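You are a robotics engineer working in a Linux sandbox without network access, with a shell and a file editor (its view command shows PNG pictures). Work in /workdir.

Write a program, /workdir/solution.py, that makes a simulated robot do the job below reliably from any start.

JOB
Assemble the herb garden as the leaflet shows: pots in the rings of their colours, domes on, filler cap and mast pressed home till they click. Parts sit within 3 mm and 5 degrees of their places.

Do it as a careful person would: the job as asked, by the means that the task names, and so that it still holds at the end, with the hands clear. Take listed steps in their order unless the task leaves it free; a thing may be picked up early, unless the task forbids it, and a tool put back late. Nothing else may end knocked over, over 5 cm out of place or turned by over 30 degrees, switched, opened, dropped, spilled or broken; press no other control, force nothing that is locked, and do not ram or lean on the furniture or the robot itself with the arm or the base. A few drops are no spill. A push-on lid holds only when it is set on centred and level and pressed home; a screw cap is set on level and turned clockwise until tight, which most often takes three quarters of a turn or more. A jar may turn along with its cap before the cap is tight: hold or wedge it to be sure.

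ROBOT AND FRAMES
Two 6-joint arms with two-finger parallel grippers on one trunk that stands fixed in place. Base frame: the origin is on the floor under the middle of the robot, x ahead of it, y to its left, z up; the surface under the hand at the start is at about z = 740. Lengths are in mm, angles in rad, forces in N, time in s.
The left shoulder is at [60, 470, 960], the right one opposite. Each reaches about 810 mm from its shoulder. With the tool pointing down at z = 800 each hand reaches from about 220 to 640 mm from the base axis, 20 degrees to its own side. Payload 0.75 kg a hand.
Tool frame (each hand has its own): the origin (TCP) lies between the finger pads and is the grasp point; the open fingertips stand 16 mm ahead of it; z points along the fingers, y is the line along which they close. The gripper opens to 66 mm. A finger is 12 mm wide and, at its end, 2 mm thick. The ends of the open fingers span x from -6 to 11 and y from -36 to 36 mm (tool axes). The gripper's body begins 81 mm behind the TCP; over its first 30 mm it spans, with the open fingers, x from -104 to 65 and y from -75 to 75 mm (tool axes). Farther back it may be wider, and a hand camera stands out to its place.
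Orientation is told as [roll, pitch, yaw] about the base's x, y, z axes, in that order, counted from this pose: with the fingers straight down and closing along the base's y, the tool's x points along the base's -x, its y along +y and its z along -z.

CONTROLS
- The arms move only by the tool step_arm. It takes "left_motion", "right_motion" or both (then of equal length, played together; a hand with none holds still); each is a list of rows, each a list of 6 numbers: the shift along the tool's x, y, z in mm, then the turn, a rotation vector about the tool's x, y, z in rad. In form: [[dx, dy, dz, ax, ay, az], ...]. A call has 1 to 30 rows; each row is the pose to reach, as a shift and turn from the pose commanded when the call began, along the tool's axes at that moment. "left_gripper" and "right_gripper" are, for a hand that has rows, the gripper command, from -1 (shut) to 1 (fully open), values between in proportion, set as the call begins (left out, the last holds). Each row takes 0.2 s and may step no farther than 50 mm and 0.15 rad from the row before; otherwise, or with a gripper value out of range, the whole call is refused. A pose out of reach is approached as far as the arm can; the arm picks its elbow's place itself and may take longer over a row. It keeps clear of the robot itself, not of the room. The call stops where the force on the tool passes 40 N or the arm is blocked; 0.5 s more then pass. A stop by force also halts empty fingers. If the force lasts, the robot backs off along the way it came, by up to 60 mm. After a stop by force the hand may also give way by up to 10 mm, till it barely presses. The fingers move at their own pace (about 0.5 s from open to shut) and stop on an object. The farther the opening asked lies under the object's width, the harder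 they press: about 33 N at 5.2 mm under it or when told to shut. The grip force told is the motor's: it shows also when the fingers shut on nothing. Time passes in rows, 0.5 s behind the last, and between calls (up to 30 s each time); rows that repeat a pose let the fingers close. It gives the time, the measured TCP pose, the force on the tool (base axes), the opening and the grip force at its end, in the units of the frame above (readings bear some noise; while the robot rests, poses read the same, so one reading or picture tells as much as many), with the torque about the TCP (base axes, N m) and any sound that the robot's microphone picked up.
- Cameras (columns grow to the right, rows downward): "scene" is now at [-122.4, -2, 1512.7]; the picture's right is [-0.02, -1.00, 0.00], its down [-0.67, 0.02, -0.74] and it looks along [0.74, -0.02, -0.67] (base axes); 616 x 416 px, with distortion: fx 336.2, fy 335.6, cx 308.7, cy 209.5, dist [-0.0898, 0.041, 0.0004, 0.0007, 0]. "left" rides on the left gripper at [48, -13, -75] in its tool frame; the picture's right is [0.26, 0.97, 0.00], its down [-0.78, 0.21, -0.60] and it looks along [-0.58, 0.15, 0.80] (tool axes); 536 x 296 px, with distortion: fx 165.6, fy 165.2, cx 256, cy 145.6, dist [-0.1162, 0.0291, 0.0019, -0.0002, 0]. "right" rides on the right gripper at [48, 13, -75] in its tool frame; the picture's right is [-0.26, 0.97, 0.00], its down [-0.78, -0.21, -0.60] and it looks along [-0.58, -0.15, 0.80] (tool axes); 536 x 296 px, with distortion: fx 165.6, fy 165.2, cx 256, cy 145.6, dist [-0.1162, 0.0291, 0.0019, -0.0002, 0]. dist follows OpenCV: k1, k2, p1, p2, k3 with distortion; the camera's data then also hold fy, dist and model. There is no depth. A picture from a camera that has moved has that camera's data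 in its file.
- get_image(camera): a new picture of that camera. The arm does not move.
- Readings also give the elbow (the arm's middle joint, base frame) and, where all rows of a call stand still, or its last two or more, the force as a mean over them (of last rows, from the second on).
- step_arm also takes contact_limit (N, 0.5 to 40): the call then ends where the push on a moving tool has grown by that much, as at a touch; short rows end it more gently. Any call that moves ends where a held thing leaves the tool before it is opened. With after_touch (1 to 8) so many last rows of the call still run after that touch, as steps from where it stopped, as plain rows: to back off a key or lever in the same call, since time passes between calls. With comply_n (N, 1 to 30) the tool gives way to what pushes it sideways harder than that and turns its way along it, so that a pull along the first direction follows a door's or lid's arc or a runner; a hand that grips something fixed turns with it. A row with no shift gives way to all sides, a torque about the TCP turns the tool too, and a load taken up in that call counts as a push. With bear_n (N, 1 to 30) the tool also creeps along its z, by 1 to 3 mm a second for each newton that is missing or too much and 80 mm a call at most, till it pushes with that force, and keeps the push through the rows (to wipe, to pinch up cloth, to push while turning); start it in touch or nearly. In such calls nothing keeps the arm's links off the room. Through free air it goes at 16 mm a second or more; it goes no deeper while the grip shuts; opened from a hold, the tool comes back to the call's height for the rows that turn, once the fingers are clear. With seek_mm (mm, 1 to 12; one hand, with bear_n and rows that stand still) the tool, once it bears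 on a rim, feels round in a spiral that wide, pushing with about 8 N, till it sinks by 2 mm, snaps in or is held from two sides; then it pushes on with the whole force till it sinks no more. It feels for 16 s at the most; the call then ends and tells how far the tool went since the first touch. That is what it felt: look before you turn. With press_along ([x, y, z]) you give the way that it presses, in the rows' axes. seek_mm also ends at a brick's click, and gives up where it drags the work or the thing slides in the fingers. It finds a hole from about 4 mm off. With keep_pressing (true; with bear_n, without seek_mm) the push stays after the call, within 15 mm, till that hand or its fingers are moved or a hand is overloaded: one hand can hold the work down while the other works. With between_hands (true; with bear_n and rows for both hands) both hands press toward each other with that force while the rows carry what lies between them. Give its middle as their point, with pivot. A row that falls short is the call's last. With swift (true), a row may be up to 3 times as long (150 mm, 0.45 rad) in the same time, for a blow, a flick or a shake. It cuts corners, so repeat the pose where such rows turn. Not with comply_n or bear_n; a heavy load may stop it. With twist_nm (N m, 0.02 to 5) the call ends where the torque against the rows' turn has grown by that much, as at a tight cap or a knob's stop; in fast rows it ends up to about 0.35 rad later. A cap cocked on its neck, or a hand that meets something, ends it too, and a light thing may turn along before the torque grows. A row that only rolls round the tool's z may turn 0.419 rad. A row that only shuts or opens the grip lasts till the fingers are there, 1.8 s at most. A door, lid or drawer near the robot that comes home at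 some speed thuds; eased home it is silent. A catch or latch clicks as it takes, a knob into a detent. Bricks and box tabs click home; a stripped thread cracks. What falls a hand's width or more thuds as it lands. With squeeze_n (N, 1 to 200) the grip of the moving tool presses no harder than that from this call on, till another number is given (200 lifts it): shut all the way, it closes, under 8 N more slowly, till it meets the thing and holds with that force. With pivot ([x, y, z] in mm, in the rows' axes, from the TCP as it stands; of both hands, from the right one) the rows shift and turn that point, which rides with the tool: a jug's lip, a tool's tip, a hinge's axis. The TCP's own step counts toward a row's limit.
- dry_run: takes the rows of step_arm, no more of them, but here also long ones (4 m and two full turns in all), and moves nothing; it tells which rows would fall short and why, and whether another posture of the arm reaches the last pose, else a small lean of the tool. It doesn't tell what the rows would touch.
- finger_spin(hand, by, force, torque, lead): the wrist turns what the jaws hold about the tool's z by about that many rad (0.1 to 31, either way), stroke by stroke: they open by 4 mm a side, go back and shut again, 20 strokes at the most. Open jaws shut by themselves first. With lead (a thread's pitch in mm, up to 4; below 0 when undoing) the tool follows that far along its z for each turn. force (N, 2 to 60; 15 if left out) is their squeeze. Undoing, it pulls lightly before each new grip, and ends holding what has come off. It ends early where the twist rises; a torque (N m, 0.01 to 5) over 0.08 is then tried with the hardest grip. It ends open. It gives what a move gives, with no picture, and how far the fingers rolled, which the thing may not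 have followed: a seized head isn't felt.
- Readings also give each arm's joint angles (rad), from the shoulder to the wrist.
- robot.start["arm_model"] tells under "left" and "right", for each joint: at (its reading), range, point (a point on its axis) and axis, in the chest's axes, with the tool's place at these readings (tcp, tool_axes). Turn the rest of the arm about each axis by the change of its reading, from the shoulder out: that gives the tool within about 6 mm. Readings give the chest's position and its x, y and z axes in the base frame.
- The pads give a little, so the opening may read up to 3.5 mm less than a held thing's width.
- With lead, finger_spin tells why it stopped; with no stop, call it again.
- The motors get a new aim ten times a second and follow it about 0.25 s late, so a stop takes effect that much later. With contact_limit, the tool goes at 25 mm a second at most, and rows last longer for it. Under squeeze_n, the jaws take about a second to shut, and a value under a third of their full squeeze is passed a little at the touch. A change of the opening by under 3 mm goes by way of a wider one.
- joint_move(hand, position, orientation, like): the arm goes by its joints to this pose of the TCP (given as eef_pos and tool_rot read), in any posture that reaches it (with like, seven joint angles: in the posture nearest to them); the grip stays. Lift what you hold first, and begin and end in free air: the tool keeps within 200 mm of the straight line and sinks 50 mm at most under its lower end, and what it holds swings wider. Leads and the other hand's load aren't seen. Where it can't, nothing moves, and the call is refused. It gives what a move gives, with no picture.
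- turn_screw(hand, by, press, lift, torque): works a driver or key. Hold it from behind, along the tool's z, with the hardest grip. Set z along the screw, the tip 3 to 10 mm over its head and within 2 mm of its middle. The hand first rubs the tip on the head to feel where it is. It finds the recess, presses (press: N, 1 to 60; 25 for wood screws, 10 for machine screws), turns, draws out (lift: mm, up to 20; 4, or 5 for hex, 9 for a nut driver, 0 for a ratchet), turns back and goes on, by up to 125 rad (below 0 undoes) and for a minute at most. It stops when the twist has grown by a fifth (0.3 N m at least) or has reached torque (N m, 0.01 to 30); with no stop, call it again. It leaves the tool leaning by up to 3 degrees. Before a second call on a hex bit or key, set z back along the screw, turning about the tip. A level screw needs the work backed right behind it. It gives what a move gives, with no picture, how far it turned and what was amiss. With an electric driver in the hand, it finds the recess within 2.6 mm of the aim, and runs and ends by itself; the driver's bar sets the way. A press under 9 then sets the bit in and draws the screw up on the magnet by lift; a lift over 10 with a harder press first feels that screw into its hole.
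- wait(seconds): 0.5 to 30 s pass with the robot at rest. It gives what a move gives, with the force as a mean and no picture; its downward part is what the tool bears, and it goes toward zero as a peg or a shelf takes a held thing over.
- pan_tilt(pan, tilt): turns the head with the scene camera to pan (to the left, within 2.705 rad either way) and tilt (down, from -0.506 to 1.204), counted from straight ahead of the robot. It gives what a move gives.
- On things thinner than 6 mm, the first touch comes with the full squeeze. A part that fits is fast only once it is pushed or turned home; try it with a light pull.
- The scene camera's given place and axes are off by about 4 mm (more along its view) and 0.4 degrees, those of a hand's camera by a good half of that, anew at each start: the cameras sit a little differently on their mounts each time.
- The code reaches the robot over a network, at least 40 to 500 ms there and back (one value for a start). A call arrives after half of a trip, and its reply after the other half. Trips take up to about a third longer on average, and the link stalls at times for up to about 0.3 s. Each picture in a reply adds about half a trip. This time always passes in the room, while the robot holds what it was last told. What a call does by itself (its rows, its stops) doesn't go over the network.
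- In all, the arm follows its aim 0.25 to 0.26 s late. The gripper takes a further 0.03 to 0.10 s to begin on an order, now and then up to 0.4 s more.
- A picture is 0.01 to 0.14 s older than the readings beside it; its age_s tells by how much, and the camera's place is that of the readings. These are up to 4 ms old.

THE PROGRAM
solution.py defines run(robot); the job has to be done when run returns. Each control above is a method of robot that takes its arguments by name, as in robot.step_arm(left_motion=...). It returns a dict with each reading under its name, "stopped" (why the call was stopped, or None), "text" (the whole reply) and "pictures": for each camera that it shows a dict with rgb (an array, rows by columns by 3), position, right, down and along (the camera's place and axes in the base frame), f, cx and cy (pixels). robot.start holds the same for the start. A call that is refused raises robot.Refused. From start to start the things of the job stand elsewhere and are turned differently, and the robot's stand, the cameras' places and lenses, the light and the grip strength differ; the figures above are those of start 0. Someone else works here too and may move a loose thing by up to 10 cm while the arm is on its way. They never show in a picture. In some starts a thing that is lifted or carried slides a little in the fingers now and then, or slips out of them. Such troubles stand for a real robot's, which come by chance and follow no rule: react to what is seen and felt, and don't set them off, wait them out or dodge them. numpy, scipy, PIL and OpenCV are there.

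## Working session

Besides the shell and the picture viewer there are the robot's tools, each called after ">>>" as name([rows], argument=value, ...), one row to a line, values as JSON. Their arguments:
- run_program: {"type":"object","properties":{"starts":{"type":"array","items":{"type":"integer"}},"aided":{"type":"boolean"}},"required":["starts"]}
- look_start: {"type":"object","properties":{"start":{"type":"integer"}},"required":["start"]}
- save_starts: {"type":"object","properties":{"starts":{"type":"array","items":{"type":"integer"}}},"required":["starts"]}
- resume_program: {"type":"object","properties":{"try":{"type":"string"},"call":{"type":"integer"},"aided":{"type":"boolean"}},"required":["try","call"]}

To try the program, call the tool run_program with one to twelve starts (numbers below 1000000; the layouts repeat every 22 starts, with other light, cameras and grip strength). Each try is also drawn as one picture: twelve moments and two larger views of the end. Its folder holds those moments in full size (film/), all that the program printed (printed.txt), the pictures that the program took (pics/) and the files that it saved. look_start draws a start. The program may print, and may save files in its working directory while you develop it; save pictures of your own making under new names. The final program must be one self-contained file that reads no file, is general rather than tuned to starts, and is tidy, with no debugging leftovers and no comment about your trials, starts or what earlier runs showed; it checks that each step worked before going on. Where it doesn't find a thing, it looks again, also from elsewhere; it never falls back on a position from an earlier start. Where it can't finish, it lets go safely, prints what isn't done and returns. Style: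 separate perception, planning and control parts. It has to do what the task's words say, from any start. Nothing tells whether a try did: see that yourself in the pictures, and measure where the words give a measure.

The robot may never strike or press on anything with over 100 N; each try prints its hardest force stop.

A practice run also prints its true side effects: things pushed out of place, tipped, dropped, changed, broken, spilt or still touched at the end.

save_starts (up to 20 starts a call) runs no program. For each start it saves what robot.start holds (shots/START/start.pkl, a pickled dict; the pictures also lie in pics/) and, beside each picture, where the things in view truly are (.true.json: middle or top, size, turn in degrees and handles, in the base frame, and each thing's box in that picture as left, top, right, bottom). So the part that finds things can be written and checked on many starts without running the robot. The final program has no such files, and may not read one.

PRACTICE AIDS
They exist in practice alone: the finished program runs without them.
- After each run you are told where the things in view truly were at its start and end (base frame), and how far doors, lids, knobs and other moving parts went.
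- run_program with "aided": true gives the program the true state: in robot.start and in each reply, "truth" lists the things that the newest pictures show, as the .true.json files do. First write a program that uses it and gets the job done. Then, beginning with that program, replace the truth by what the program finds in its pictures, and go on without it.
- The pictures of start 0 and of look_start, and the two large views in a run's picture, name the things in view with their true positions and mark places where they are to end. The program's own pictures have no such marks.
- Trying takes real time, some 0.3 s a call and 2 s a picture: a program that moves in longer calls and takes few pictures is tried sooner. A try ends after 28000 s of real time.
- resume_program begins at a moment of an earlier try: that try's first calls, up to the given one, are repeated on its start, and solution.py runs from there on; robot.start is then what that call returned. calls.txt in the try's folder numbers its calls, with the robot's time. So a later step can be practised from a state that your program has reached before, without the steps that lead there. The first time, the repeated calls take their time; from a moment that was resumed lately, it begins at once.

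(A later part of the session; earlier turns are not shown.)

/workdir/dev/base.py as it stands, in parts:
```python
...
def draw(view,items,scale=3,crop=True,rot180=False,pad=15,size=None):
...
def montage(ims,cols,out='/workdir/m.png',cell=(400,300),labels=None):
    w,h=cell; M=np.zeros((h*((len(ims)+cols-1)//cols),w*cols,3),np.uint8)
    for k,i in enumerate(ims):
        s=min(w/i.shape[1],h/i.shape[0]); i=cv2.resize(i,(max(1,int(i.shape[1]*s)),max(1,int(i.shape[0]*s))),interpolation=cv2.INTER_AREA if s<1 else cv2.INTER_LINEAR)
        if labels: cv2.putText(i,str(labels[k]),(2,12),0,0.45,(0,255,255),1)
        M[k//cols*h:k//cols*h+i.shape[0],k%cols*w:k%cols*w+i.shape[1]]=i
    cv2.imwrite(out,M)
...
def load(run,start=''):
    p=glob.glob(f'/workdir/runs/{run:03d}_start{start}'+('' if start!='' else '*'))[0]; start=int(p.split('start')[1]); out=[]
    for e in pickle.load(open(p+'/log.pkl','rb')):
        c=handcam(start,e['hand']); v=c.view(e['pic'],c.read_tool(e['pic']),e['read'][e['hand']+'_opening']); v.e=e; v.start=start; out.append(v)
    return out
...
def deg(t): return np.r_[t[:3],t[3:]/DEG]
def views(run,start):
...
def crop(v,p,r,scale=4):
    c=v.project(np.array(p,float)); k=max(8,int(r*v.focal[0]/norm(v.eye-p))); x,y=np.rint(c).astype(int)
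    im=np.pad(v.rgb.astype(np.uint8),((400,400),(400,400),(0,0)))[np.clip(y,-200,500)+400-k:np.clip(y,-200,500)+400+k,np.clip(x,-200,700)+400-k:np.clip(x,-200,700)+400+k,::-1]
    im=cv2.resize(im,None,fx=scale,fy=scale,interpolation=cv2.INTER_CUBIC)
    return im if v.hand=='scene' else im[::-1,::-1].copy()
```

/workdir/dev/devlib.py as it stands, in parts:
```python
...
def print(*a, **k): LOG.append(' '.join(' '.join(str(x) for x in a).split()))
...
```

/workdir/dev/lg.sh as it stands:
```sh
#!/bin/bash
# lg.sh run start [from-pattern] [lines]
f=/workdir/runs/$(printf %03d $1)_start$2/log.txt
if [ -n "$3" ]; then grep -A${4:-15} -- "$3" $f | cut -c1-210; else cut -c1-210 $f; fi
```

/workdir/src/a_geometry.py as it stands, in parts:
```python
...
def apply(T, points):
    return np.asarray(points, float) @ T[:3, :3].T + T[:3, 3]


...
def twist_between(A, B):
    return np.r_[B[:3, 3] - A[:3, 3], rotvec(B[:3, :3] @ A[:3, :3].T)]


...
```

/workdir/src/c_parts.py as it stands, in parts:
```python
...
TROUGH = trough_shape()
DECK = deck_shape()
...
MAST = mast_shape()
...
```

```bash
cd /workdir; dev/lg.sh 14 2 '== green dome' 8;  echo; dev/lg.sh 14 7 '== green dome' 30; echo;  dev/lg.sh 14 14 '== green dome' 80
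```

```text
== green dome: call 215, t=366
v101 close_in green dome [-0.09 0.03 -0.41 -0.35 0.05 -0.07] lean 25 green dome 0.81/120 | green dome 0.78/107 | green dome 0.79/113
SETBACK the fingers did not close on the green dome
== green dome: call 226, t=383
v105 close_in green dome [-0.83 -0.6 0.05 -0.23 -0.01 0.11] lean 25 green dome 0.77/113 | green dome 0.78/110 | green dome 0.80/112
SETBACK the fingers did not close on the green dome
== green dome: call 237, t=401
v109 close_in green dome [ 0.79 -1.13 0.49 -0.34 0.3 -0.01] lean 25 green dome 0.77/111 | green dome 0.83/114 | green dome 0.83/115
SETBACK the fingers did not close on the green dome

== green dome: call 237, t=378
v111 close_in green dome [ 0.36 -1.41 -0.11 -0.14 -0.12 -0.08] lean 25 green dome 0.82/122 | green dome 0.77/102 | green dome 0.75/100
v112 holds green dome opening 46.0 tilt 0.4 green dome 0.85/123
v113 off [ 1.06 3.24 27.89] rot [-0.11 0.22 -0.3 ] F [0.5, 1.7, 1.8] trough 0.88/118 | deck 0.97/71 | green dome 0.74/108 | green dome 0.73/107 TRUE [ 1.7 1.47 27.5 ] tilt 0
v114 off [ 1.46 0.49 16.35] rot [-0.25 0.56 -0.06] F [2.1, 1.9, 1.5] trough 0.91/116 | deck 0.98/62 | green dome 0.77/113 | green dome 0.77/114 TRUE [ 1.07 -1.63 16.5 ] tilt 0
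v115 off [-0.3 0.25 12.52] rot [ 0.08 -0.29 -0.03] F [0.7, 1.7, 2.2] trough 0.94/114 | deck 1.00/77 | green dome 0.78/115 | green dome 0.77/114 TRUE [ 0.08 -1.75 12.5 ] tilt 1
v116 off [ 0.69 -0.28 1.33] rot [ 0.48 -0.06 0.58] F [4.7, 8.2, -1.0] trough 0.94/103 | deck 0.95/58 | green dome 0.86/99 TRUE [-1.04 -0.88 1.5 ] tilt 0
v117 seated [ 0.51 -0.4 0.91 -0.42 0.36 0.02] trough 0.93/149 | deck 0.97/65 | green dome 0.83/99

TRUE [-1.04 -0.88 0.5 ] tilt 0
== yellow dome: call 261, t=424
SETBACK the yellow dome is not where it was green dome 0.85/120 | green dome 0.00/0
== yellow dome: call 269, t=439
v125 close_in yellow dome [ 0.5 0.23 1.52 0.24 -0.21 -0.04] lean 16 green dome 0.84/120 | green dome 0.83/115 | green dome 0.85/115
SETBACK the fingers did not close on the yellow dome
== yellow dome: call 280, t=456
v129 close_in yellow dome [ 0.42 0.72 0.63 0.11 -0.38 0.08] lean 16 green dome 0.85/121 | green dome 0.84/115 | green dome 0.86/117
SETBACK the fingers did not close on the yellow dome

== green dome: call 214, t=387
v102 close_in green dome [-0.14 -0.32 -0.67 0.19 -0.16 0.09] lean 25 green dome 0.81/116 | green dome 0.79/108 | green dome 0.77/101 | green dome 0.79/105 | green dome 0.81/112
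v103 holds green dome opening 45.5 tilt 0.5 green dome 0.81/117
v104 off [ 0.27 -5.83 28.94] rot [-1.1 -0.45 -0.12] F [0.1, 1.2, 1.4] trough 0.96/113 | deck 0.94/44 | green dome 0.75/109 | green dome 0.75/111 TRUE [ 0.2 -7.45 28.5 ] tilt 1
v105 off [-1.52 -3.58 18.5 ] rot [-0.14 0.09 0.29] F [-0.7, 1.1, 0.4] trough 0.98/105 | deck 1.00/46 | green dome 0.73/106 | green dome 0.73/106 TRUE [-0.73 -4.6 18.5 ] tilt 0
v106 off [-1.29 -1.97 12.51] rot [0.04 0.26 0.18] F [0.5, 1.1, 1.0] trough 0.97/100 | deck 0.91/41 | green dome 0.78/113 | green dome 0.78/113 TRUE [-0.39 -2.39 12.5 ] tilt 1
v107 off [-0.29 -0.08 11.38] rot [-0.19 -0.01 -0.21] F [-0.3, -0.1, -1.7] trough 0.98/99 | deck 0.92/48 | green dome 0.77/110 | green dome 0.77/110 TRUE [ 0.25 -1.13 11.5 ] tilt 0
v108 off [-0.73 -0.9 1.03] rot [0.49 0.06 0.34] F [4.5, 6.8, -1.1] trough 0.97/88 | deck 0.94/46 | green dome 0.82/93 TRUE [-0.7 -1.44 1.5 ] tilt 1
v109 off [-1.53 -0.67 0.84] rot [ 0.15 -0.03 0.27] F [-3.6, -6.2, 0.3] trough 0.99/89 | deck 0.94/45 | green dome 0.83/94 TRUE [-1.96 -0.8 1.5 ] tilt 0
v110 off [-0.89 -0.7 0.85] rot [-0.09 0.08 -0.23] F [0.4, 1.4, -2.2] trough 0.98/87 | deck 0.94/45 | green dome 0.83/95 TRUE [-1.01 -0.49 1.5 ] tilt 0
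v111 off [-1.51 -0.54 1.33] rot [ 0.15 0.02 -0.25] F [5.1, 7.0, -0.7] trough 0.99/88 | deck 0.94/45 | green dome 0.83/94 TRUE [-1.96 -0.8 1.5 ] tilt 0
v112 seated [-1.33 -0.52 1.11 -0.07 0.53 0.01] trough 0.97/135 | deck 0.87/48 | green dome 0.89/107

TRUE [-1.96 -0.8 0.5 ] tilt 0
== yellow dome: call 251, t=448
v118 close_in yellow dome [ 0.4 0.7 1.43 0.03 -0.06 -0.22] lean 25 green dome 0.84/121 | green dome 0.81/118 | green dome 0.78/112 | green dome 0.83/119
v119 holds yellow dome opening 46.2 tilt 0.4 green dome 0.76/104 | green dome 0.75/103
v120 off [ 0.62 -1.77 27.91] rot [-0.47 -0.16 -0.04] F [-3.0, -4.1, -0.3] trough 0.94/129 | deck 0.92/66 | green dome 0.73/108 | green dome 0.72/107 TRUE [-0.3 -1.94 27.5 ] tilt 0
v121 off [-1.22 -1.3 17.39] rot [-0.24 -0.09 0.29] F [0.9, 1.2, 1.6] trough 0.94/128 | deck 0.90/60 | green dome 0.76/112 | green dome 0.76/112 TRUE [-1.56 -1.3 17.5 ] tilt 0
v122 off [-1. -0.49 12.91] rot [ 0.32 -0.16 0.12] F [-0.2, 0.3, 2.0] trough 0.93/128 | deck 0.91/58 | green dome 0.74/109 | green dome 0.74/109 TRUE [-1.87 -0.35 12.5 ] tilt 1
v123 off [-1.57 0.7 2.22] rot [-1.64 0.84 0.03] F [3.4, 5.2, -1.6] trough 0.94/118 | deck 0.87/52 | green dome 0.80/94 TRUE [-3.43 1.24 2.5 ] tilt 3
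v124 off [-0.86 0.31 1.49] rot [-0.38 0.51 0.1 ] F [3.7, 4.1, -1.3] trough 0.93/117 | deck 0.88/52 | green dome 0.80/94 TRUE [-2.17 0.6 1.5 ] tilt 1
v125 seated [-1.23 0.55 1.05 0.46 0.66 0. ] trough 0.95/176 | deck 0.90/75 | green dome 0.88/106

TRUE [-1.22 0.91 0.5 ] tilt 0
== purple dome: call 279, t=503
v130 close_in purple dome [-0.78 0.53 0.99 0.05 -0.12 0.08] lean 15 green dome 0.83/120 | green dome 0.87/120 | green dome 0.80/108
v131 holds purple dome opening 46.5 tilt 0.6 green dome 0.83/110
v132 off [ 2.03 -3.94 28.5 ] rot [-0.19 -0.36 -0.15] F [0.9, 1.0, 2.3] trough 1.00/128 | deck 1.00/58 | green dome 0.75/102 | green dome 0.74/101 TRUE [ 1.37 -3.09 27.5 ] tilt 1
v133 off [-0.71 -0.44 16.28] rot [-0.06 0.32 -0.02] F [-3.0, -2.8, 1.0] trough 0.99/132 | deck 0.95/52 | green dome 0.80/112 | green dome 0.79/111 TRUE [-2.08 1.05 15.5 ] tilt 1
v134 off [-0.95 0.76 12.93] rot [ 0.36 -0.3 0.08] F [1.3, -0.4, 1.6] trough 0.99/133 | deck 0.95/52 | green dome 0.78/109 | green dome 0.78/109 TRUE [-2.39 2. 12.5 ] tilt 0
v135 off [-2.12 0.62 2.61] rot [-0.42 0.21 0.1 ] F [3.6, 3.8, -0.7] trough 0.92/134 | deck 0.92/49 | green dome 0.85/95 TRUE [-3.34 1.69 1.5 ] tilt 2
v136 off [-1.97 0.33 2.4 ] rot [-0.14 0.19 0.08] F [3.8, 3.8, -1.6] trough 0.95/135 | deck 0.92/48 | green dome 0.77/88 | green dome 0.77/88 TRUE [-3.34 1.69 1.5 ] tilt 2
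v137 off [-2.11 0.31 2.13] rot [0.24 0.06 0.1 ] F [3.3, 3.8, -0.8] trough 0.95/131 | deck 0.92/48 | green dome 0.78/89 | green dome 0.78/89 TRUE [-3.34 1.69 1.5 ] tilt 1
v138 off [-1.95 0.17 2.32] rot [0.19 0.03 0.07] F [2.8, 3.9, -1.1] trough 0.95/131 | deck 0.96/50 | green dome 0.76/87 | green dome 0.76/87 TRUE [-3.03 0.74 1.5 ] tilt 1
v139 seated [-2.05 0.3 1.06 0.21 0.25 -0. ] trough 0.96/202 | deck 0.92/69 | green dome 0.80/94 | green dome 0.85/92

TRUE [-3.03 0.74 0.5 ] tilt 0
== mast: call 309, t=559
v144 close_in mast [-0.97 0.41 -1.25 -0.15 -0.14 0.15] lean 40 mast 0.80/92 | mast 0.68/88 | mast 0.65/87
v145 holds mast opening 14.9 tilt 0.4 mast 0.82/86
v146 holds mast opening 14.8 tilt 0.7 mast 0.71/72 | mast 0.74/74
v147 off [ 1.82 -3.88 70.62] rot [-0.69 1.26 -1.86] F [1.2, -0.3, 1.2] trough 0.94/194 | mast 0.81/115 TRUE [ 0.5 -3.09 69. ] tilt 1
v148 off [ 1.64 -4.47 69.24] rot [-0.89 0.68 -0.85] F [1.2, -0.3, 1.2] trough 0.95/178 | mast 0.84/117 TRUE [-0.14 -4.35 69. ] tilt 1
v149 off [-0.23 -1.02 61.52] rot [-0.41 0.02 0.02] F [-0.2, 0.5, 1.7] trough 0.95/168 | mast 0.87/136 TRUE [-1.06 -1.5 62. ] tilt 1
v150 off [ 1.24 -0.82 53.11] rot [-0.13 0.14 0.21] F [0.9, 0.7, 1.5] trough 0.95/166 | mast 0.86/141 TRUE [-0.11 -1.19 54. ] tilt 0
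v151 off [ 0.51 0.71 53.6 ] rot [ 0.02 0.1 -0.14] F [-4.2, -2.8, -1.3] trough 0.95/165 | mast 0.83/135 TRUE [-0.42 -0.24 54. ] tilt 0
v152 off [-0.3 -0.17 0.14] rot [ 0.11 0. -0.2 ] F [0.7, -0.2, 1.4] trough 0.95/157 | mast 0.77/109 | mast 0.77/109 TRUE [-0.11 -1.19 1. ] tilt 0
[333 step_arm] ['heard: snap']
press 10 [3.2, 1.6, 11.8] [ 0.54 -0.84 -1.87 -0. -0.07 -0.06]
[334 step_arm] ['heard: pop']
v153 off [-1.06 -0.07 0.15] rot [ 0.24 0.09 -0.12] F [1.4, -0.8, -0.2] trough 0.95/160 | mast 0.77/108 | mast 0.77/108 TRUE [-1.37 -0.55 1. ] tilt 0
[336 step_arm] ['heard: snap']
press 16 [2.9, 3.4, 15.4] [-0.06 -0.84 -1.27 -0.28 0.05 -0.18]
v154 off [ 0.64 0.42 -1. ] rot [ 0.11 0.13 -0.25] F [1.4, 0.1, -5.1] trough 0.95/162 | mast 0.77/109 | mast 0.78/109 TRUE [-0.42 -0.24 0. ] tilt 0
[339 step_arm] ['heard: pop']
v155 seated [-0.06 0.38 -0.93 -0.11 0.13 -0.14] trough 0.95/158 | mast 0.85/123

TRUE [-0.42 -0.24 0. ] tilt 0
== lamp: call 345, t=627
v160 close_in lamp [ 1.47 0.34 0.32 -0.07 0.39 -0.33] lean 41 lamp 0.72/230 | lamp 0.84/165 | lamp 0.71/122
SETBACK the fingers did not close on the lamp
== lamp: call 356, t=648
v166 close_in lamp [ 1.05 -0.8 2.29 0.15 -0.55 -0.29] lean 42 lamp 0.67/173 | lamp 0.77/152 | lamp 0.70/123 | lamp 0.70/121 | lamp 0.74/129
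SETBACK the fingers did not close on the lamp
== lamp: call 372, t=674
v172 close_in lamp [ 0.97 0.91 1.07 0.01 -0.16 0.03] lean 41 lamp 0.71/232 | lamp 0.80/154 | lamp 0.68/119 | lamp 0.69/120 | lamp 0.75/130
SETBACK the fingers did not close on the lamp
```

```bash
cd /workdir; for s in 2 7 14 15; do sed -n '/== cap/,/== green pot/p' runs/014_start$s/log.txt | sed 's/trough 0.*TRUE/TRUE/' | grep -v close_in | grep -v holds| cut -c1-150; done;  sed -n '/== mast/,/== lamp/p' runs/014_start15/log.txt | sed 's/trough 0.*TRUE/TRUE/' | cut -c1-150
```

```text
== cap: call 112, t=205
v54 off [ 2.23 -0.89 35.96] rot [ 0.56 0.28 -0.01] F [-0.2, -0.4, 2.4] TRUE [ 1.89 -1.11 36.2 ] tilt 1
v55 off [-0.25 0.19 21.71] rot [ 0.34 0.14 -0.02] F [-2.0, -2.4, 1.5] TRUE [-0.63 0.18 22.2 ] tilt 1
v56 off [ 0.53 0.48 14.59] rot [ 0.23 -0.26 -0.03] F [1.6, 0.2, 2.3] TRUE [ 0.33 0.49 15.2 ] tilt 1
v57 off [-0.38 -0.71 0.61] rot [0.29 0.02 0.33] F [-1.3, -2.0, 4.0] TRUE [-1.27 -1.08 1.2 ] tilt 1
[130 step_arm] ['heard: snap']
press 10 [2.6, 1.5, 16.3] [ 0.75 -0.79 -1.46 -0.07 -0.1 0.13]
v58 off [-0.26 -0.29 -0.57] rot [0.81 0.02 0.54] F [-1.4, -4.8, -3.1] TRUE [-1.27 -1.08 0.2 ] tilt 0
v59 seated [ 0.24 -0.43 0.54 0.35 0.54 -0.01] trough 0.93/248 | deck 0.94/314 | cap 0.93/89

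TRUE [-0.63 0.18 0.2 ] tilt 0
== green pot: call 138, t=245
== cap: call 134, t=222
v64 off [-0.36 -0.24 33.14] rot [-1.66 1. -0.2 ] F [1.0, 0.4, 1.3] TRUE [-0.65 0.75 34.2 ] tilt 1
v65 off [-0.1 -0. 22.5] rot [-0.32 0.66 -0.08] F [2.8, 3.4, -0.3] TRUE [ 0.34 0.88 23.2 ] tilt 1
v66 off [ 0.88 0.02 16.46] rot [-0.05 0.14 -0.09] F [1.9, 1.2, 1.5] TRUE [ 1.33 1. 17.2 ] tilt 2
v67 off [ 0.35 -0.27 1.91] rot [-0.48 0.41 -0. ] F [0.4, 1.3, 3.8] TRUE [0.34 0.88 1.2 ] tilt 2
[152 step_arm] ['heard: snap']
press 10 [4.7, 4.8, 13.0] [ 0.16 -0.01 -1.69 -0. -0.23 -0.18]
v68 off [ 0.39 -0.61 0.27] rot [-1.26 0.35 -0.28] F [0.5, 0.0, -3.5] TRUE [ 0.46 -0.12 0.2 ] tilt 1
v69 seated [ 0.2 -0.35 0.49 0.24 0.71 -0.01] trough 0.91/247 | deck 0.94/248 | cap 0.95/92

TRUE [-0.53 -0.24 0.2 ] tilt 0
== green pot: call 160, t=262
== cap: call 112, t=217
v54 off [-1.72 -2.14 35.55] rot [-0.41 -0.53 -0.11] F [0.3, -0.4, 2.2] TRUE [-1.27 -1.08 35.2 ] tilt 1
v55 off [-1.32 -0.69 22.2 ] rot [-0.28 -0.1 0.07] F [0.0, 0.3, 0.6] TRUE [-0.63 0.18 22.2 ] tilt 0
v56 off [-1.04 -0.83 16.44] rot [-0.3 -0.23 -0.02] F [1.0, 0.5, 1.1] TRUE [-0.63 0.18 16.2 ] tilt 0
v57 off [ 0.69 -0.54 1.34] rot [-2. 1.14 -0.03] F [-0.4, 0.4, 2.5] TRUE [ 0.63 -0.46 1.2 ] tilt 1
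[130 step_arm] ['heard: snap']
press 10 [2.5, 2.4, 11.6] [-0.21 -1.69 -1.79 -0.07 -0.05 0.12]
v58 off [ 0.47 -0.71 0.27] rot [-2.09 1.3 0.1 ] F [-1.0, -1.1, -1.8] TRUE [0.33 0.49 0.2 ] tilt 1
v59 seated [ 0.33 -0.47 0.76 -0.01 0.3 -0.02] trough 0.93/258 | deck 0.83/259 | cap 0.93/90

TRUE [ 0.63 -0.46 0.2 ] tilt 0
== green pot: call 138, t=260
== cap: call 108, t=202
v52 off [ 4.67 -2.42 32.67] rot [ 0.39 -0.13 -0.18] F [-2.4, -3.3, 0.2] TRUE [ 5. -1.5 33.2] tilt 1
v53 off [ 0.84 -0.2 20.67] rot [ 0.16 0.1 -0.12] F [-2.5, -3.8, 0.6] TRUE [ 1. 0.5 21.2] tilt 1
v54 off [-1.19 1.26 17.68] rot [ 0.44 -0.24 -0.08] F [-0.7, -1.4, 1.2] TRUE [-1. 1.5 18.2] tilt 1
v55 off [-0.82 0.87 16.7 ] rot [ 0.3 -0.21 -0.09] F [-0.1, 1.1, 0.9] TRUE [-1. 1.5 17.2] tilt 1
v56 off [ 0.26 -0.95 1.4 ] rot [0.1 0.23 0.15] F [0.1, 0.5, 6.5] TRUE [ 1. -0.5 1.2] tilt 1
[128 step_arm] ['heard: snap']
press 10 [3.8, 4.2, 15.0] [ 0.23 0.72 -1.13 0.14 -0.17 0.28]
v57 off [ 0.39 -0.7 0.42] rot [ 0.57 -0.13 0.47] F [1.1, 0.8, -2.8] TRUE [1. 0.5 0.2] tilt 0
v58 seated [ 0.36 -0.55 0.89 0.08 0.27 -0.02] trough 0.88/238 | deck 0.88/236 | cap 0.95/90

TRUE [1. 0.5 0.2] tilt 0
== green pot: call 136, t=248
== mast: call 355, t=610
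v165 close_in mast [-0.74 -0.01 -1.56 -0.04 0.13 -0.25] lean 45 mast 0.91/97 | mast 0.82/99 | mast 0.69/81
v166 holds mast opening 15.0 tilt 3.2 mast 0.68/64 | mast 0.85/83 | mast 0.81/82
v167 holds mast opening 15.0 tilt 0.3 mast 0.86/84
v168 off [ 7.37 0.79 71.54] rot [-1.9 2.05 1.42] F [1.6, 0.6, 0.7] TRUE [ 4. 4.5 68. ] tilt 3
v169 off [ 8.94 3.3 70.13] rot [-3.23 0.22 1.38] F [1.6, 0.6, 0.7] TRUE [ 4. 4.5 67. ] tilt 3
v170 off [ 3.07 0.87 54.86] rot [-0.42 -0.03 -0.17] F [5.9, 4.9, -0.1] TRUE [ 5. 1.5 55. ] tilt 1
v171 off [ 2.1 0.37 52.6 ] rot [0.27 0.11 1.3 ] F [-2.1, -1.6, -1.0] TRUE [ 4. 0.5 53. ] tilt 0
v172 off [ 1.08 0.79 54.42] rot [-0.05 -0.08 0.91] F [6.8, 3.7, 0.4] TRUE [ 2. 0.5 54. ] tilt 1
v173 off [-1.66 0.45 1.81] rot [-0.28 -0.23 0.72] F [0.6, 1.7, 1.0] TRUE [ 0. -0.5 3. ] tilt 0
[379 step_arm] ['heard: snap']
press 10 [1.1, 0.4, 8.3] [-0.4 0.04 -2.31 -0.29 -0.1 0.21]
[380 step_arm] ['heard: pop']
v174 off [-1.75 0.79 -0.24] rot [-0.69 -0.42 1.31] F [0.9, -1.6, -1.2] TRUE [-1. -0.5 1. ] tilt 1
[382 step_arm] ['heard: snap']
press 16 [3.9, 2.6, 19.6] [ 0.53 -0.51 -0.1 0.11 -0. 0.05]
[383 step_arm] ['heard: pop']
v175 off [-2.09 0.86 0.9 ] rot [-0.38 -0.38 1.27] F [-0.1, -1.8, -4.3] TRUE [-1. -0.5 2. ] tilt 0
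[385 step_arm] ['heard: snap']
press 22 [7.4, 6.4, 25.3] [-0.17 -0.8 -1.73 -0.12 -0.14 0.16]
v176 off [-1.22 0.58 -1.1 ] rot [-0.9 -0.54 1.22] F [-1.3, -0.9, -7.5] TRUE [-1. -0.5 0. ] tilt 1
[388 step_arm] ['heard: pop']
v177 seated [-0.89 0.44 0.39 -0.17 -0.72 0.9 ] trough 0.67/122 | mast 0.83/115

TRUE [0. 0.5 1. ] tilt 0
== lamp: call 394, t=682
```

```bash
cd /workdir/dev; cat > q13.py <<'E'
from base import *
V=views(14,21)
ims=[]
for k in (40,41,42):
    v=V[k]; f=v.e['fits']; print(k,v.hand,[(n,round(s,2),c) for n,T,s,c,P in f])
    tr=[x for x in f if x[0]=='trough'][-1]; dk=[x for x in f if x[0]=='deck'][-1]
    print(' trough vs prior',deg(twist_between(tr[4],tr[1])),' deck vs prior',deg(twist_between([x for x in f if x[0]=='deck'][0][4],dk[1])))
    if k<42:
        v.screens=[(DECK,dk[1])]; a=draw(v,[(TROUGH,tr[1])],scale=3,crop=False,rot180=True); v.screens=[]
        b=draw(v,[(DECK,dk[1])],scale=3,crop=False,rot180=True)
        ims+=[a[0:700,300:1400],b[0:700,300:1400]]
montage(ims,2,cell=(880,560))
L=pickle.load(open('/workdir/runs/014_start14/log.pkl','rb'))
print([c['out']['left_opening'] for c in L['calls'] if c['tag']=='lamp' and c['args'].get('left_gripper')==-1])
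for s in (2,7,14,15):
    L=pickle.load(open(f'/workdir/runs/014_start{s}/log.pkl','rb'))
    print([(c['tag'],c['out']['right_opening']) for c in L['calls'] if c['args'].get('right_gripper')==-1])
E
python q13.py
```

```text
40 right [('trough', 0.87, 98), ('deck', 0.78, 299), ('deck', 0.79, 300)]
 trough vs prior [-1.04  1.38 -0.45 -0.05  0.19  0.04]  deck vs prior [-0.98 -2.45 -2.48 -0.16 -0.35 -0.4 ]
41 right [('trough', 0.85, 235), ('deck', 0.73, 154), ('deck', 0.9, 187), ('deck', 0.91, 186)]
 trough vs prior [ 2.05  1.33 -2.11  0.49 -1.02  0.41]  deck vs prior [-6.85 -5.75  5.29 -0.02  2.73 -0.05]
42 right [('trough', 0.87, 234), ('deck', 0.86, 188)]
 trough vs prior [ 2.04  1.21 -2.02  0.47 -1.03  0.4 ]  deck vs prior [ 0.06 -0.73  3.03 -0.32 -0.1   0.05]
[41.5, 41.4, 41.2]
[('float', 8.6), ('drag', 12.9), ('cap', 34.2), ('green pot', 53.1), ('yellow pot', 53.8), ('purple pot', 54.0), ('green dome', 46.4), ('green dome', 46.3), ('green dome', 46.2)]
[('float', 8.4), ('drag', 12.7), ('cap', 34.7), ('green pot', 53.9), ('yellow pot', 53.0), ('purple pot', 54.2), ('green dome', 46.0), ('yellow dome', 46.1), ('yellow dome', 46.3)]
[('float', 8.4), ('drag', 12.7), ('cap', 33.6), ('green pot', 53.8), ('yellow pot', 54.0), ('purple pot', 53.8), ('green dome', 45.5), ('yellow dome', 46.2), ('purple dome', 46.5), ('mast', 14.9)]
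[('float', 8.8), ('drag', 12.6), ('cap', 35.2), ('green pot', 54.3), ('yellow pot', 53.7), ('purple pot', 54.0), ('green dome', 45.5), ('yellow dome', 45.8), ('purple dome', 46.2), ('mast', 15.0)]
```

View /workdir/m.png

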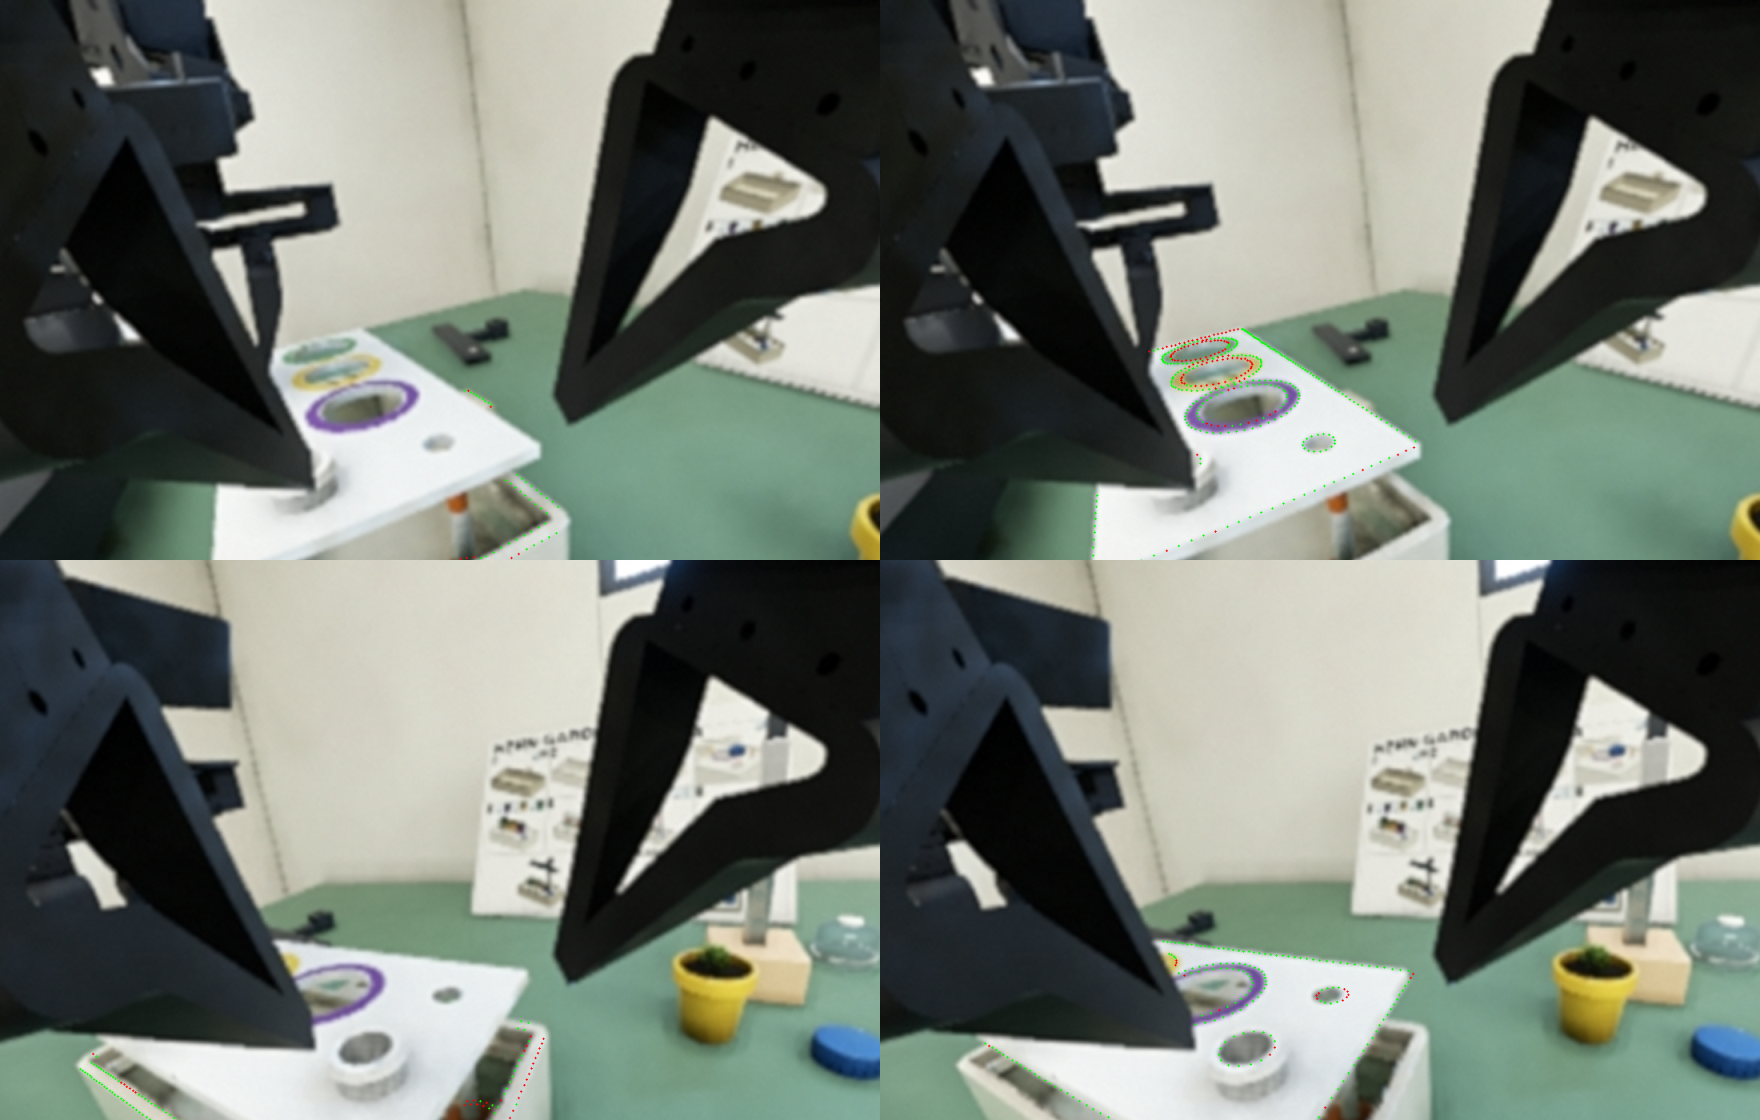

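```bash
cd /workdir/dev; cat > q14.py <<'E'
from base import *
ims=[]
for s in (21,1,2,7):
    V=views(14,s); ks=[k for k,v in enumerate(V) if v.tag=='deck' and v.hand=='right']; kl=[k for k,v in enumerate(V) if v.tag=='deck' and v.hand=='left' and k<ks[0]][-1]
    for k in (kl,ks[0],ks[1]): ims.append(V[k].rgb.astype(np.uint8)[::-1,::-1,::-1].copy())
montage(ims,3,cell=(536,296))
E
python q14.py
```

```text
(no output)
```

View /workdir/m.png

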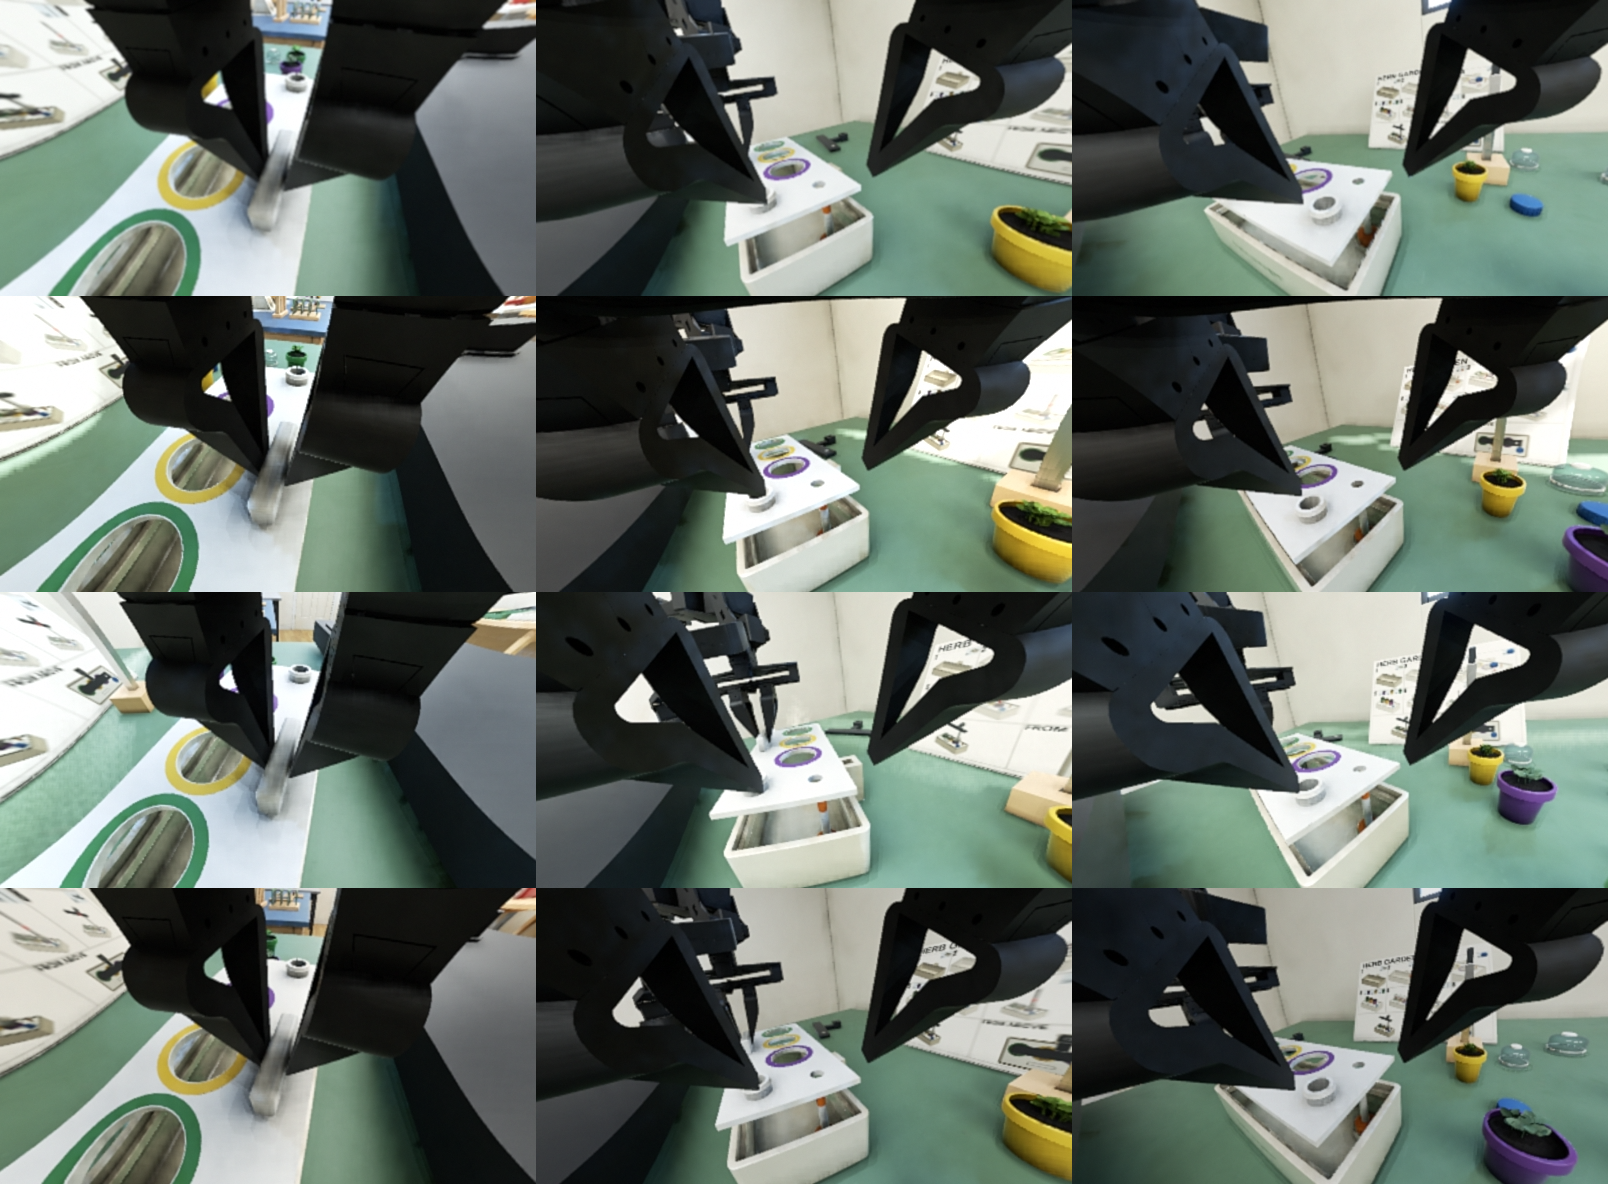

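```bash
cd /workdir/dev; cat shapefit.py geo7.py; cat > q15.py <<'E'
from base import *
ims=[]
for s in (21,1,2):
    V=views(14,s); ks=[k for k,v in enumerate(V) if v.tag=='deck' and v.hand=='right']
    for k in ks[:2]:
        T=[x for x in V[k].e['fits'] if x[0]=='deck'][-1][1]; ims.append(crop(V[k],apply(T,(104,-5,10)),50,8))
V=views(14,1)
for k in (54,57,58,65): 
    T=[x for x in V[k].e['fits'] if x[0]=='deck'][-1][1]; ims.append(crop(V[k],apply(T,(104,-28,20)),40,8))
V=views(14,14)
for k in (160,159):
    T=[x for x in V[k].e['fits'] if x[0]=='lamp'][-1][1]; ims.append(crop(V[k],apply(T,(-25,-35,10)),60,8))
montage(ims,4,cell=(400,400))
E
python q15.py
```

```text
from base import *
def shapefit(build,par,free,obs,iters=8,reach=(3,3,2,2,1.5),sig=3.0,verbose=True):
    """obs: list of dict(view,T,prior,slack[,kw])"""
    par=dict(par); p0=dict(par)
    for it in range(iters):
        rc=reach[min(it,len(reach)-1)]
        H=np.eye(len(free))/sig**2; g=np.array([(p0[k]-par[k])/sig**2 for k in free]); sup=[]; rms=[]
        cache={}
        for ob in obs:
            kw=ob.get('kw',{}); key=str(kw)
            if key not in cache: cache[key]=(build(par,**kw),[build({**par,k:par[k]+1e-3},**kw) for k in free])
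            S,Ss=cache[key]; v=ob['view']
            f=refine([v],S,ob['T'],Fit(ob['prior'],ob['slack']),(rc,rc)); ob['T']=T=f.T; sup.append(f.support)
            o=Outline(v,S,T)
            if len(o)<8: continue
            d,c=o.match(rc); J=o.jacobian(); eye=apply(inv(T),v.eye); r0=S.seen_from(eye)[0]
            Js=[]
            for S2 in Ss:
                r=S2.seen_from(eye)[0]
                Js.append(((v.project(apply(T,r[o.index,:3]))-o.pixels)*o.normal).sum(1)/1e-3 if r.shape==r0.shape else 0*d)
            Js=np.array(Js).T; w=o.weight*c*(c>0.08)/(1+(d/(rc*0.4))**2)**2/0.36
            St=np.linalg.inv(ob['slack']@ob['slack'].T)
            A=J.T@(J*w[:,None])+St; B=J.T@(Js*w[:,None]); gp=J.T@(w*d)+St@twist_between(T,ob['prior'])
            H+=Js.T@(Js*w[:,None])-B.T@np.linalg.solve(A,B); g+=Js.T@(w*d)-B.T@np.linalg.solve(A,gp)
            rms.append(np.sqrt((w*d*d).sum()/max(w.sum(),1e-9)))
        st=np.linalg.solve(H,g)
        for k,s in zip(free,st): par[k]+=float(s)
    sd=np.sqrt(np.diag(np.linalg.inv(H)))
    if verbose:
        print(' '.join(f'{k}={par[k]:.2f}({s:.2f})' for k,s in zip(free,sd))); print('support',np.array(sup),'rms %.2f'%np.mean(rms))
    return par

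def gather(V,name,shape,maxd,slack,kw={},minfrac=0.45,minsup=0.45,tag=None):
    obs=[]
    for v in V:
        if v.hand=='scene' or name not in v.W: continue
        P=v.W[name]
        if norm(v.eye-P[:3,3])>maxd or len(Outline(v,shape,P))<minfrac*shape.seen_from(apply(inv(P),v.eye))[1].sum(): continue
        f=locate([v],shape,Fit(P,slack))
        if f.support>minsup: obs.append(dict(view=v,T=f.T,prior=P,slack=slack,kw=kw))
    return sorted(obs,key=lambda o:norm(o['view'].eye-o['T'][:3,3]))
from shapefit import *
V=views(13,10)
def F(k,n):
    r=[f[1] for f in V[k].e.get('fits',[]) if f[0]==n]
    return r[-1] if r else None
def mast(p):
    S=Shape(4.0); k=p['k']; z=p['z']; w=p['w']
    for a,b in itertools.product((1,-1),(1,-1)): S.line((a*w,b*w,5),(a*w,b*w,200),(a,b,0),'any'); S.line((a*k,b*k,207),(a*k,b*k,225),(a,b,0),'dark')
    S.rectangle((-p['s'],p['s']),(-p['s'],p['s']),z,'dark'); S.rectangle((-p['t'],p['t']),(-p['t'],p['t']),230,'dark'); S.rectangle((-w,w),(-w,w),p['c'],'any')
    S.solids+=[box((-w,w),(-w,w),(p['c'],z)),box((-k,k),(-k,k),(z,227))]; return S
par=dict(k=6,z=204,w=8,t=4,c=2.5,s=6); obs=[]
for k in list(range(166,176))+list(range(189,193)):
    v=V[k]; T=F(k,'mast'); P=v.W['mast'].copy(); P[:3,:3]=levelled(T)[:3,:3]
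    tr=F(k,'trough')
    v.screens=[(SHAPES[n],T_) for n,T_ in v.W.items() if n!='mast']
    sl=slack_of(4,1.5,0.8,1); f=locate([v],mast(par),Fit(pose((*T[:2,3],P[2,3]),P[:3,:3]),sl)); obs.append(dict(view=v,T=f.T,prior=pose((*T[:2,3],P[2,3]),P[:3,:3]),slack=sl))
par=shapefit(mast,par,list(par),obs,iters=10,reach=(3,2.5,2,2,1.5))
print([round(o['T'][2,3]-o['prior'][2,3],1) for o in obs])
ims=[draw(obs[k]['view'],[(mast(par),obs[k]['T'])],scale=5,pad=18,rot180=True) for k in (0,1,3,4,7,11)]
def lamp(p):
    S=Shape(3.0); y0=p['y0']; y1=p['y1']; h=p['h']; L=p['L']
    S.rectangle((-L,L),(y0,y1),h,'dark',corner=5); S.rectangle((-L,L),(y0,y1),p['b'],'dark',corner=5)
    w=p['w']; sy=39.5; S.rectangle((-w,w),(sy-w,sy+w),30,'dark',weight=2); S.rectangle((-w,w),(sy-w,sy+w),p['z0'],'dark',weight=2)
    k=p['k']; S.rectangle((-k,k),(sy-k,sy+k),30,'dark')
    for a,b in itertools.product((1,-1),(1,-1)): S.line((a*w,sy+b*w,p['z0']),(a*w,sy+b*w,30),(a,b,0),'dark',weight=2)
    for s in (1,-1): S.line((s*p['aw'],-15,p['ah']),(s*p['aw'],23,p['ah']),s*X,'dark'); S.line((s*p['aw'],-15,p['a0']),(s*p['aw'],23,p['a0']),s*X,'dark')
    S.circle(p['br'],p['bz'],'bright',centre=(p['bx'],p['by']))
    S.solids+=[box((-L,L),(y0,y1),(p['b'],h)),box((-w,w),(sy-w,sy+w),(p['z0'],30)),box((-p['aw'],p['aw']),(y1,sy),(p['a0'],p['ah']))]
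    return S
par=dict(y0=-54.8,y1=-16.6,h=15.4,b=0.7,L=109.3,w=16,z0=0,k=6.9,aw=11.8,ah=17.3,a0=0.3,br=5.9,bz=16.2,bx=87.5,by=-35.5); obs=[]
for k in range(182,195):
    v=V[k]; T=F(k,'lamp')
    if T is None: continue
    v.screens=[]; obs.append(dict(view=v,T=T,prior=T,slack=slack_of(1,1,0.5,0.5)))
par=shapefit(lamp,par,list(par),obs,iters=8,reach=(3,2,2,1.5))
im2=[draw(obs[k]['view'],[(lamp(par),obs[k]['T'])],scale=4,pad=8,rot180=True) for k in (0,3,7)]
montage(ims,6,'/tmp/a.png',cell=(250,520)); montage(im2,3,'/tmp/b.png',cell=(500,400)); cv2.imwrite('/workdir/m.png',np.vstack([cv2.imread('/tmp/a.png'),cv2.imread('/tmp/b.png')]))
```

View /workdir/m.png

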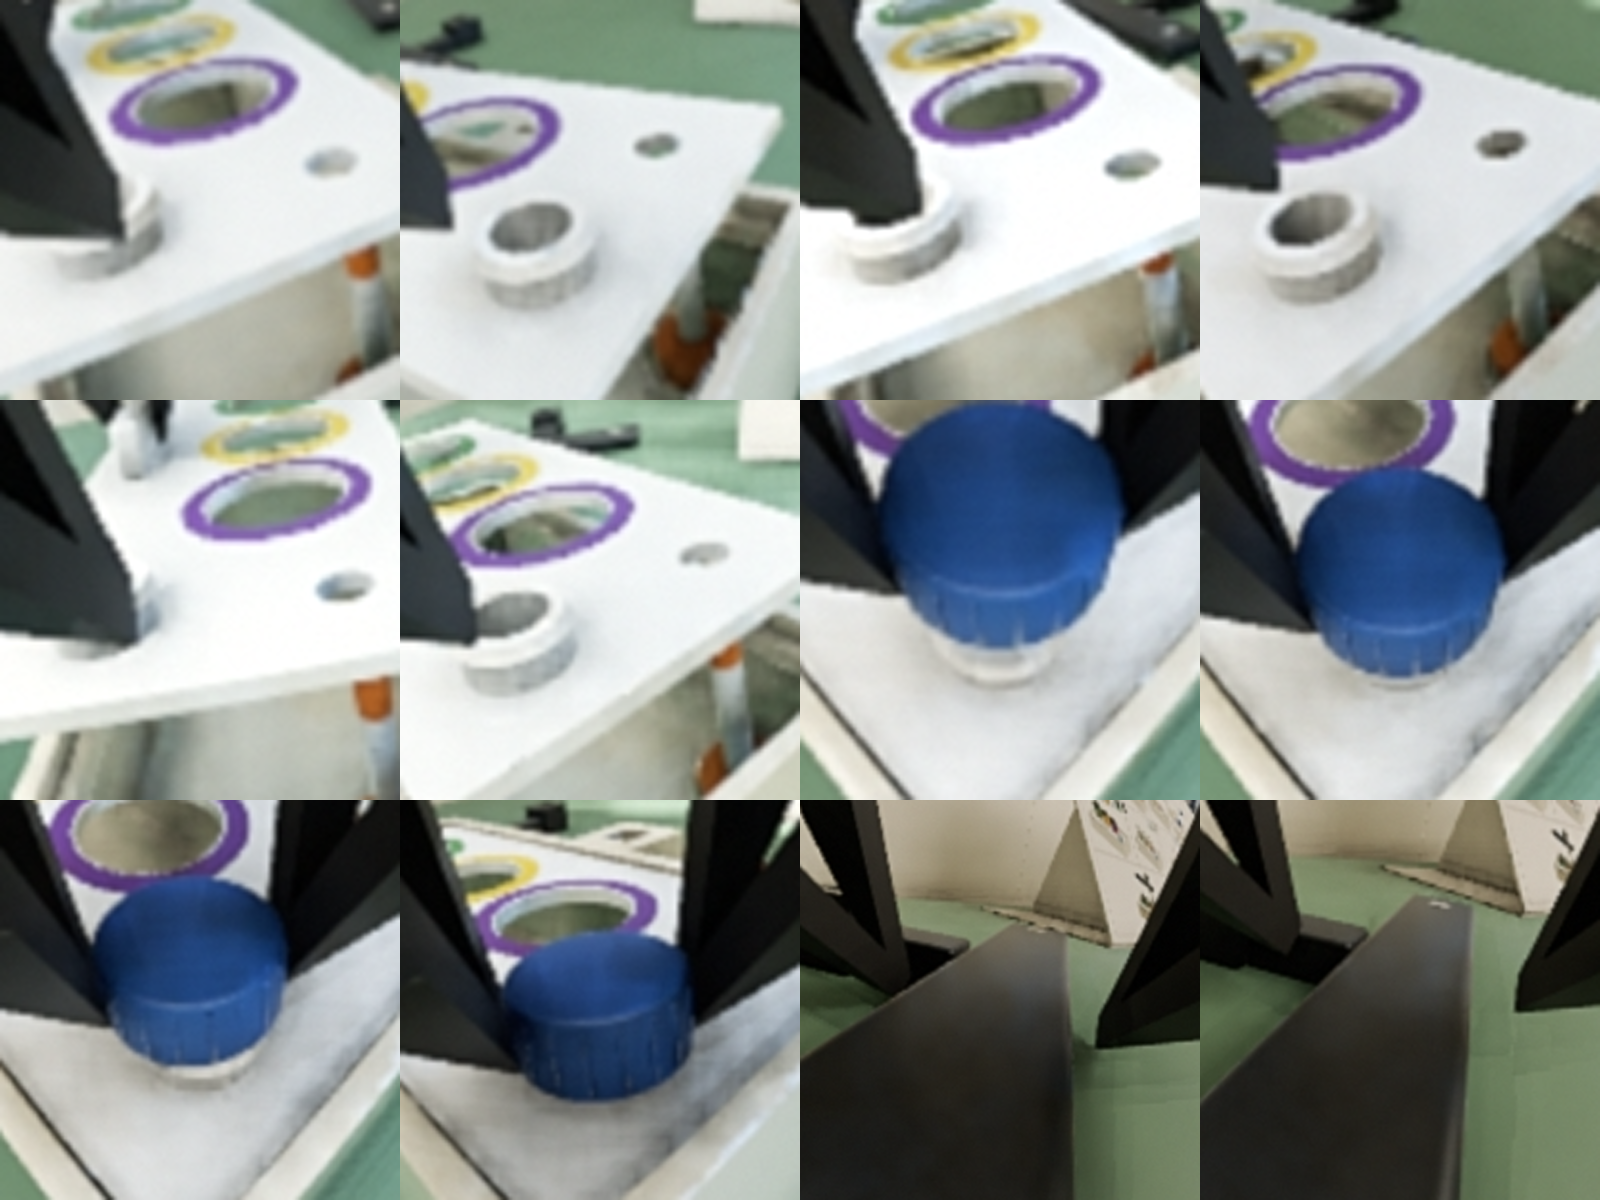

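```bash
cd /workdir/dev; cat > q16.py <<'E'
from base import *
ims=[]
for s,ks in ((15,(165,166)),(14,(144,145))):
    V=views(14,s)
    for k in ks:
        v=V[k]; f=[x for x in v.e['fits'] if x[0]=='mast']
        for x in ([f[0],f[-1]] if len(f)>1 else f):
            ims.append(draw(v,[(MAST,x[1])],scale=3,crop=False,rot180=True)[:,550:1150]); print(s,k,x[2],deg(twist_between(x[4],x[1])))
montage(ims,5,cell=(360,540))
E
python q16.py
```

```text
15 165 0.6857142857142857 [ 0.91  0.06  1.72  0.34 -0.27  0.23]
15 166 0.6814159292035398 [ 0.68 -0.39 -0.68  0.03 -0.35 -1.24]
15 166 0.8083333333333333 [ 1.74  0.16  0.11  0.05 -0.45  0.03]
14 144 0.6490066225165563 [0.9  0.28 0.21 0.15 0.08 0.03]
14 145 0.8217054263565892 [ 0.02 -0.69 -1.1  -0.15 -0.53  0.48]
```

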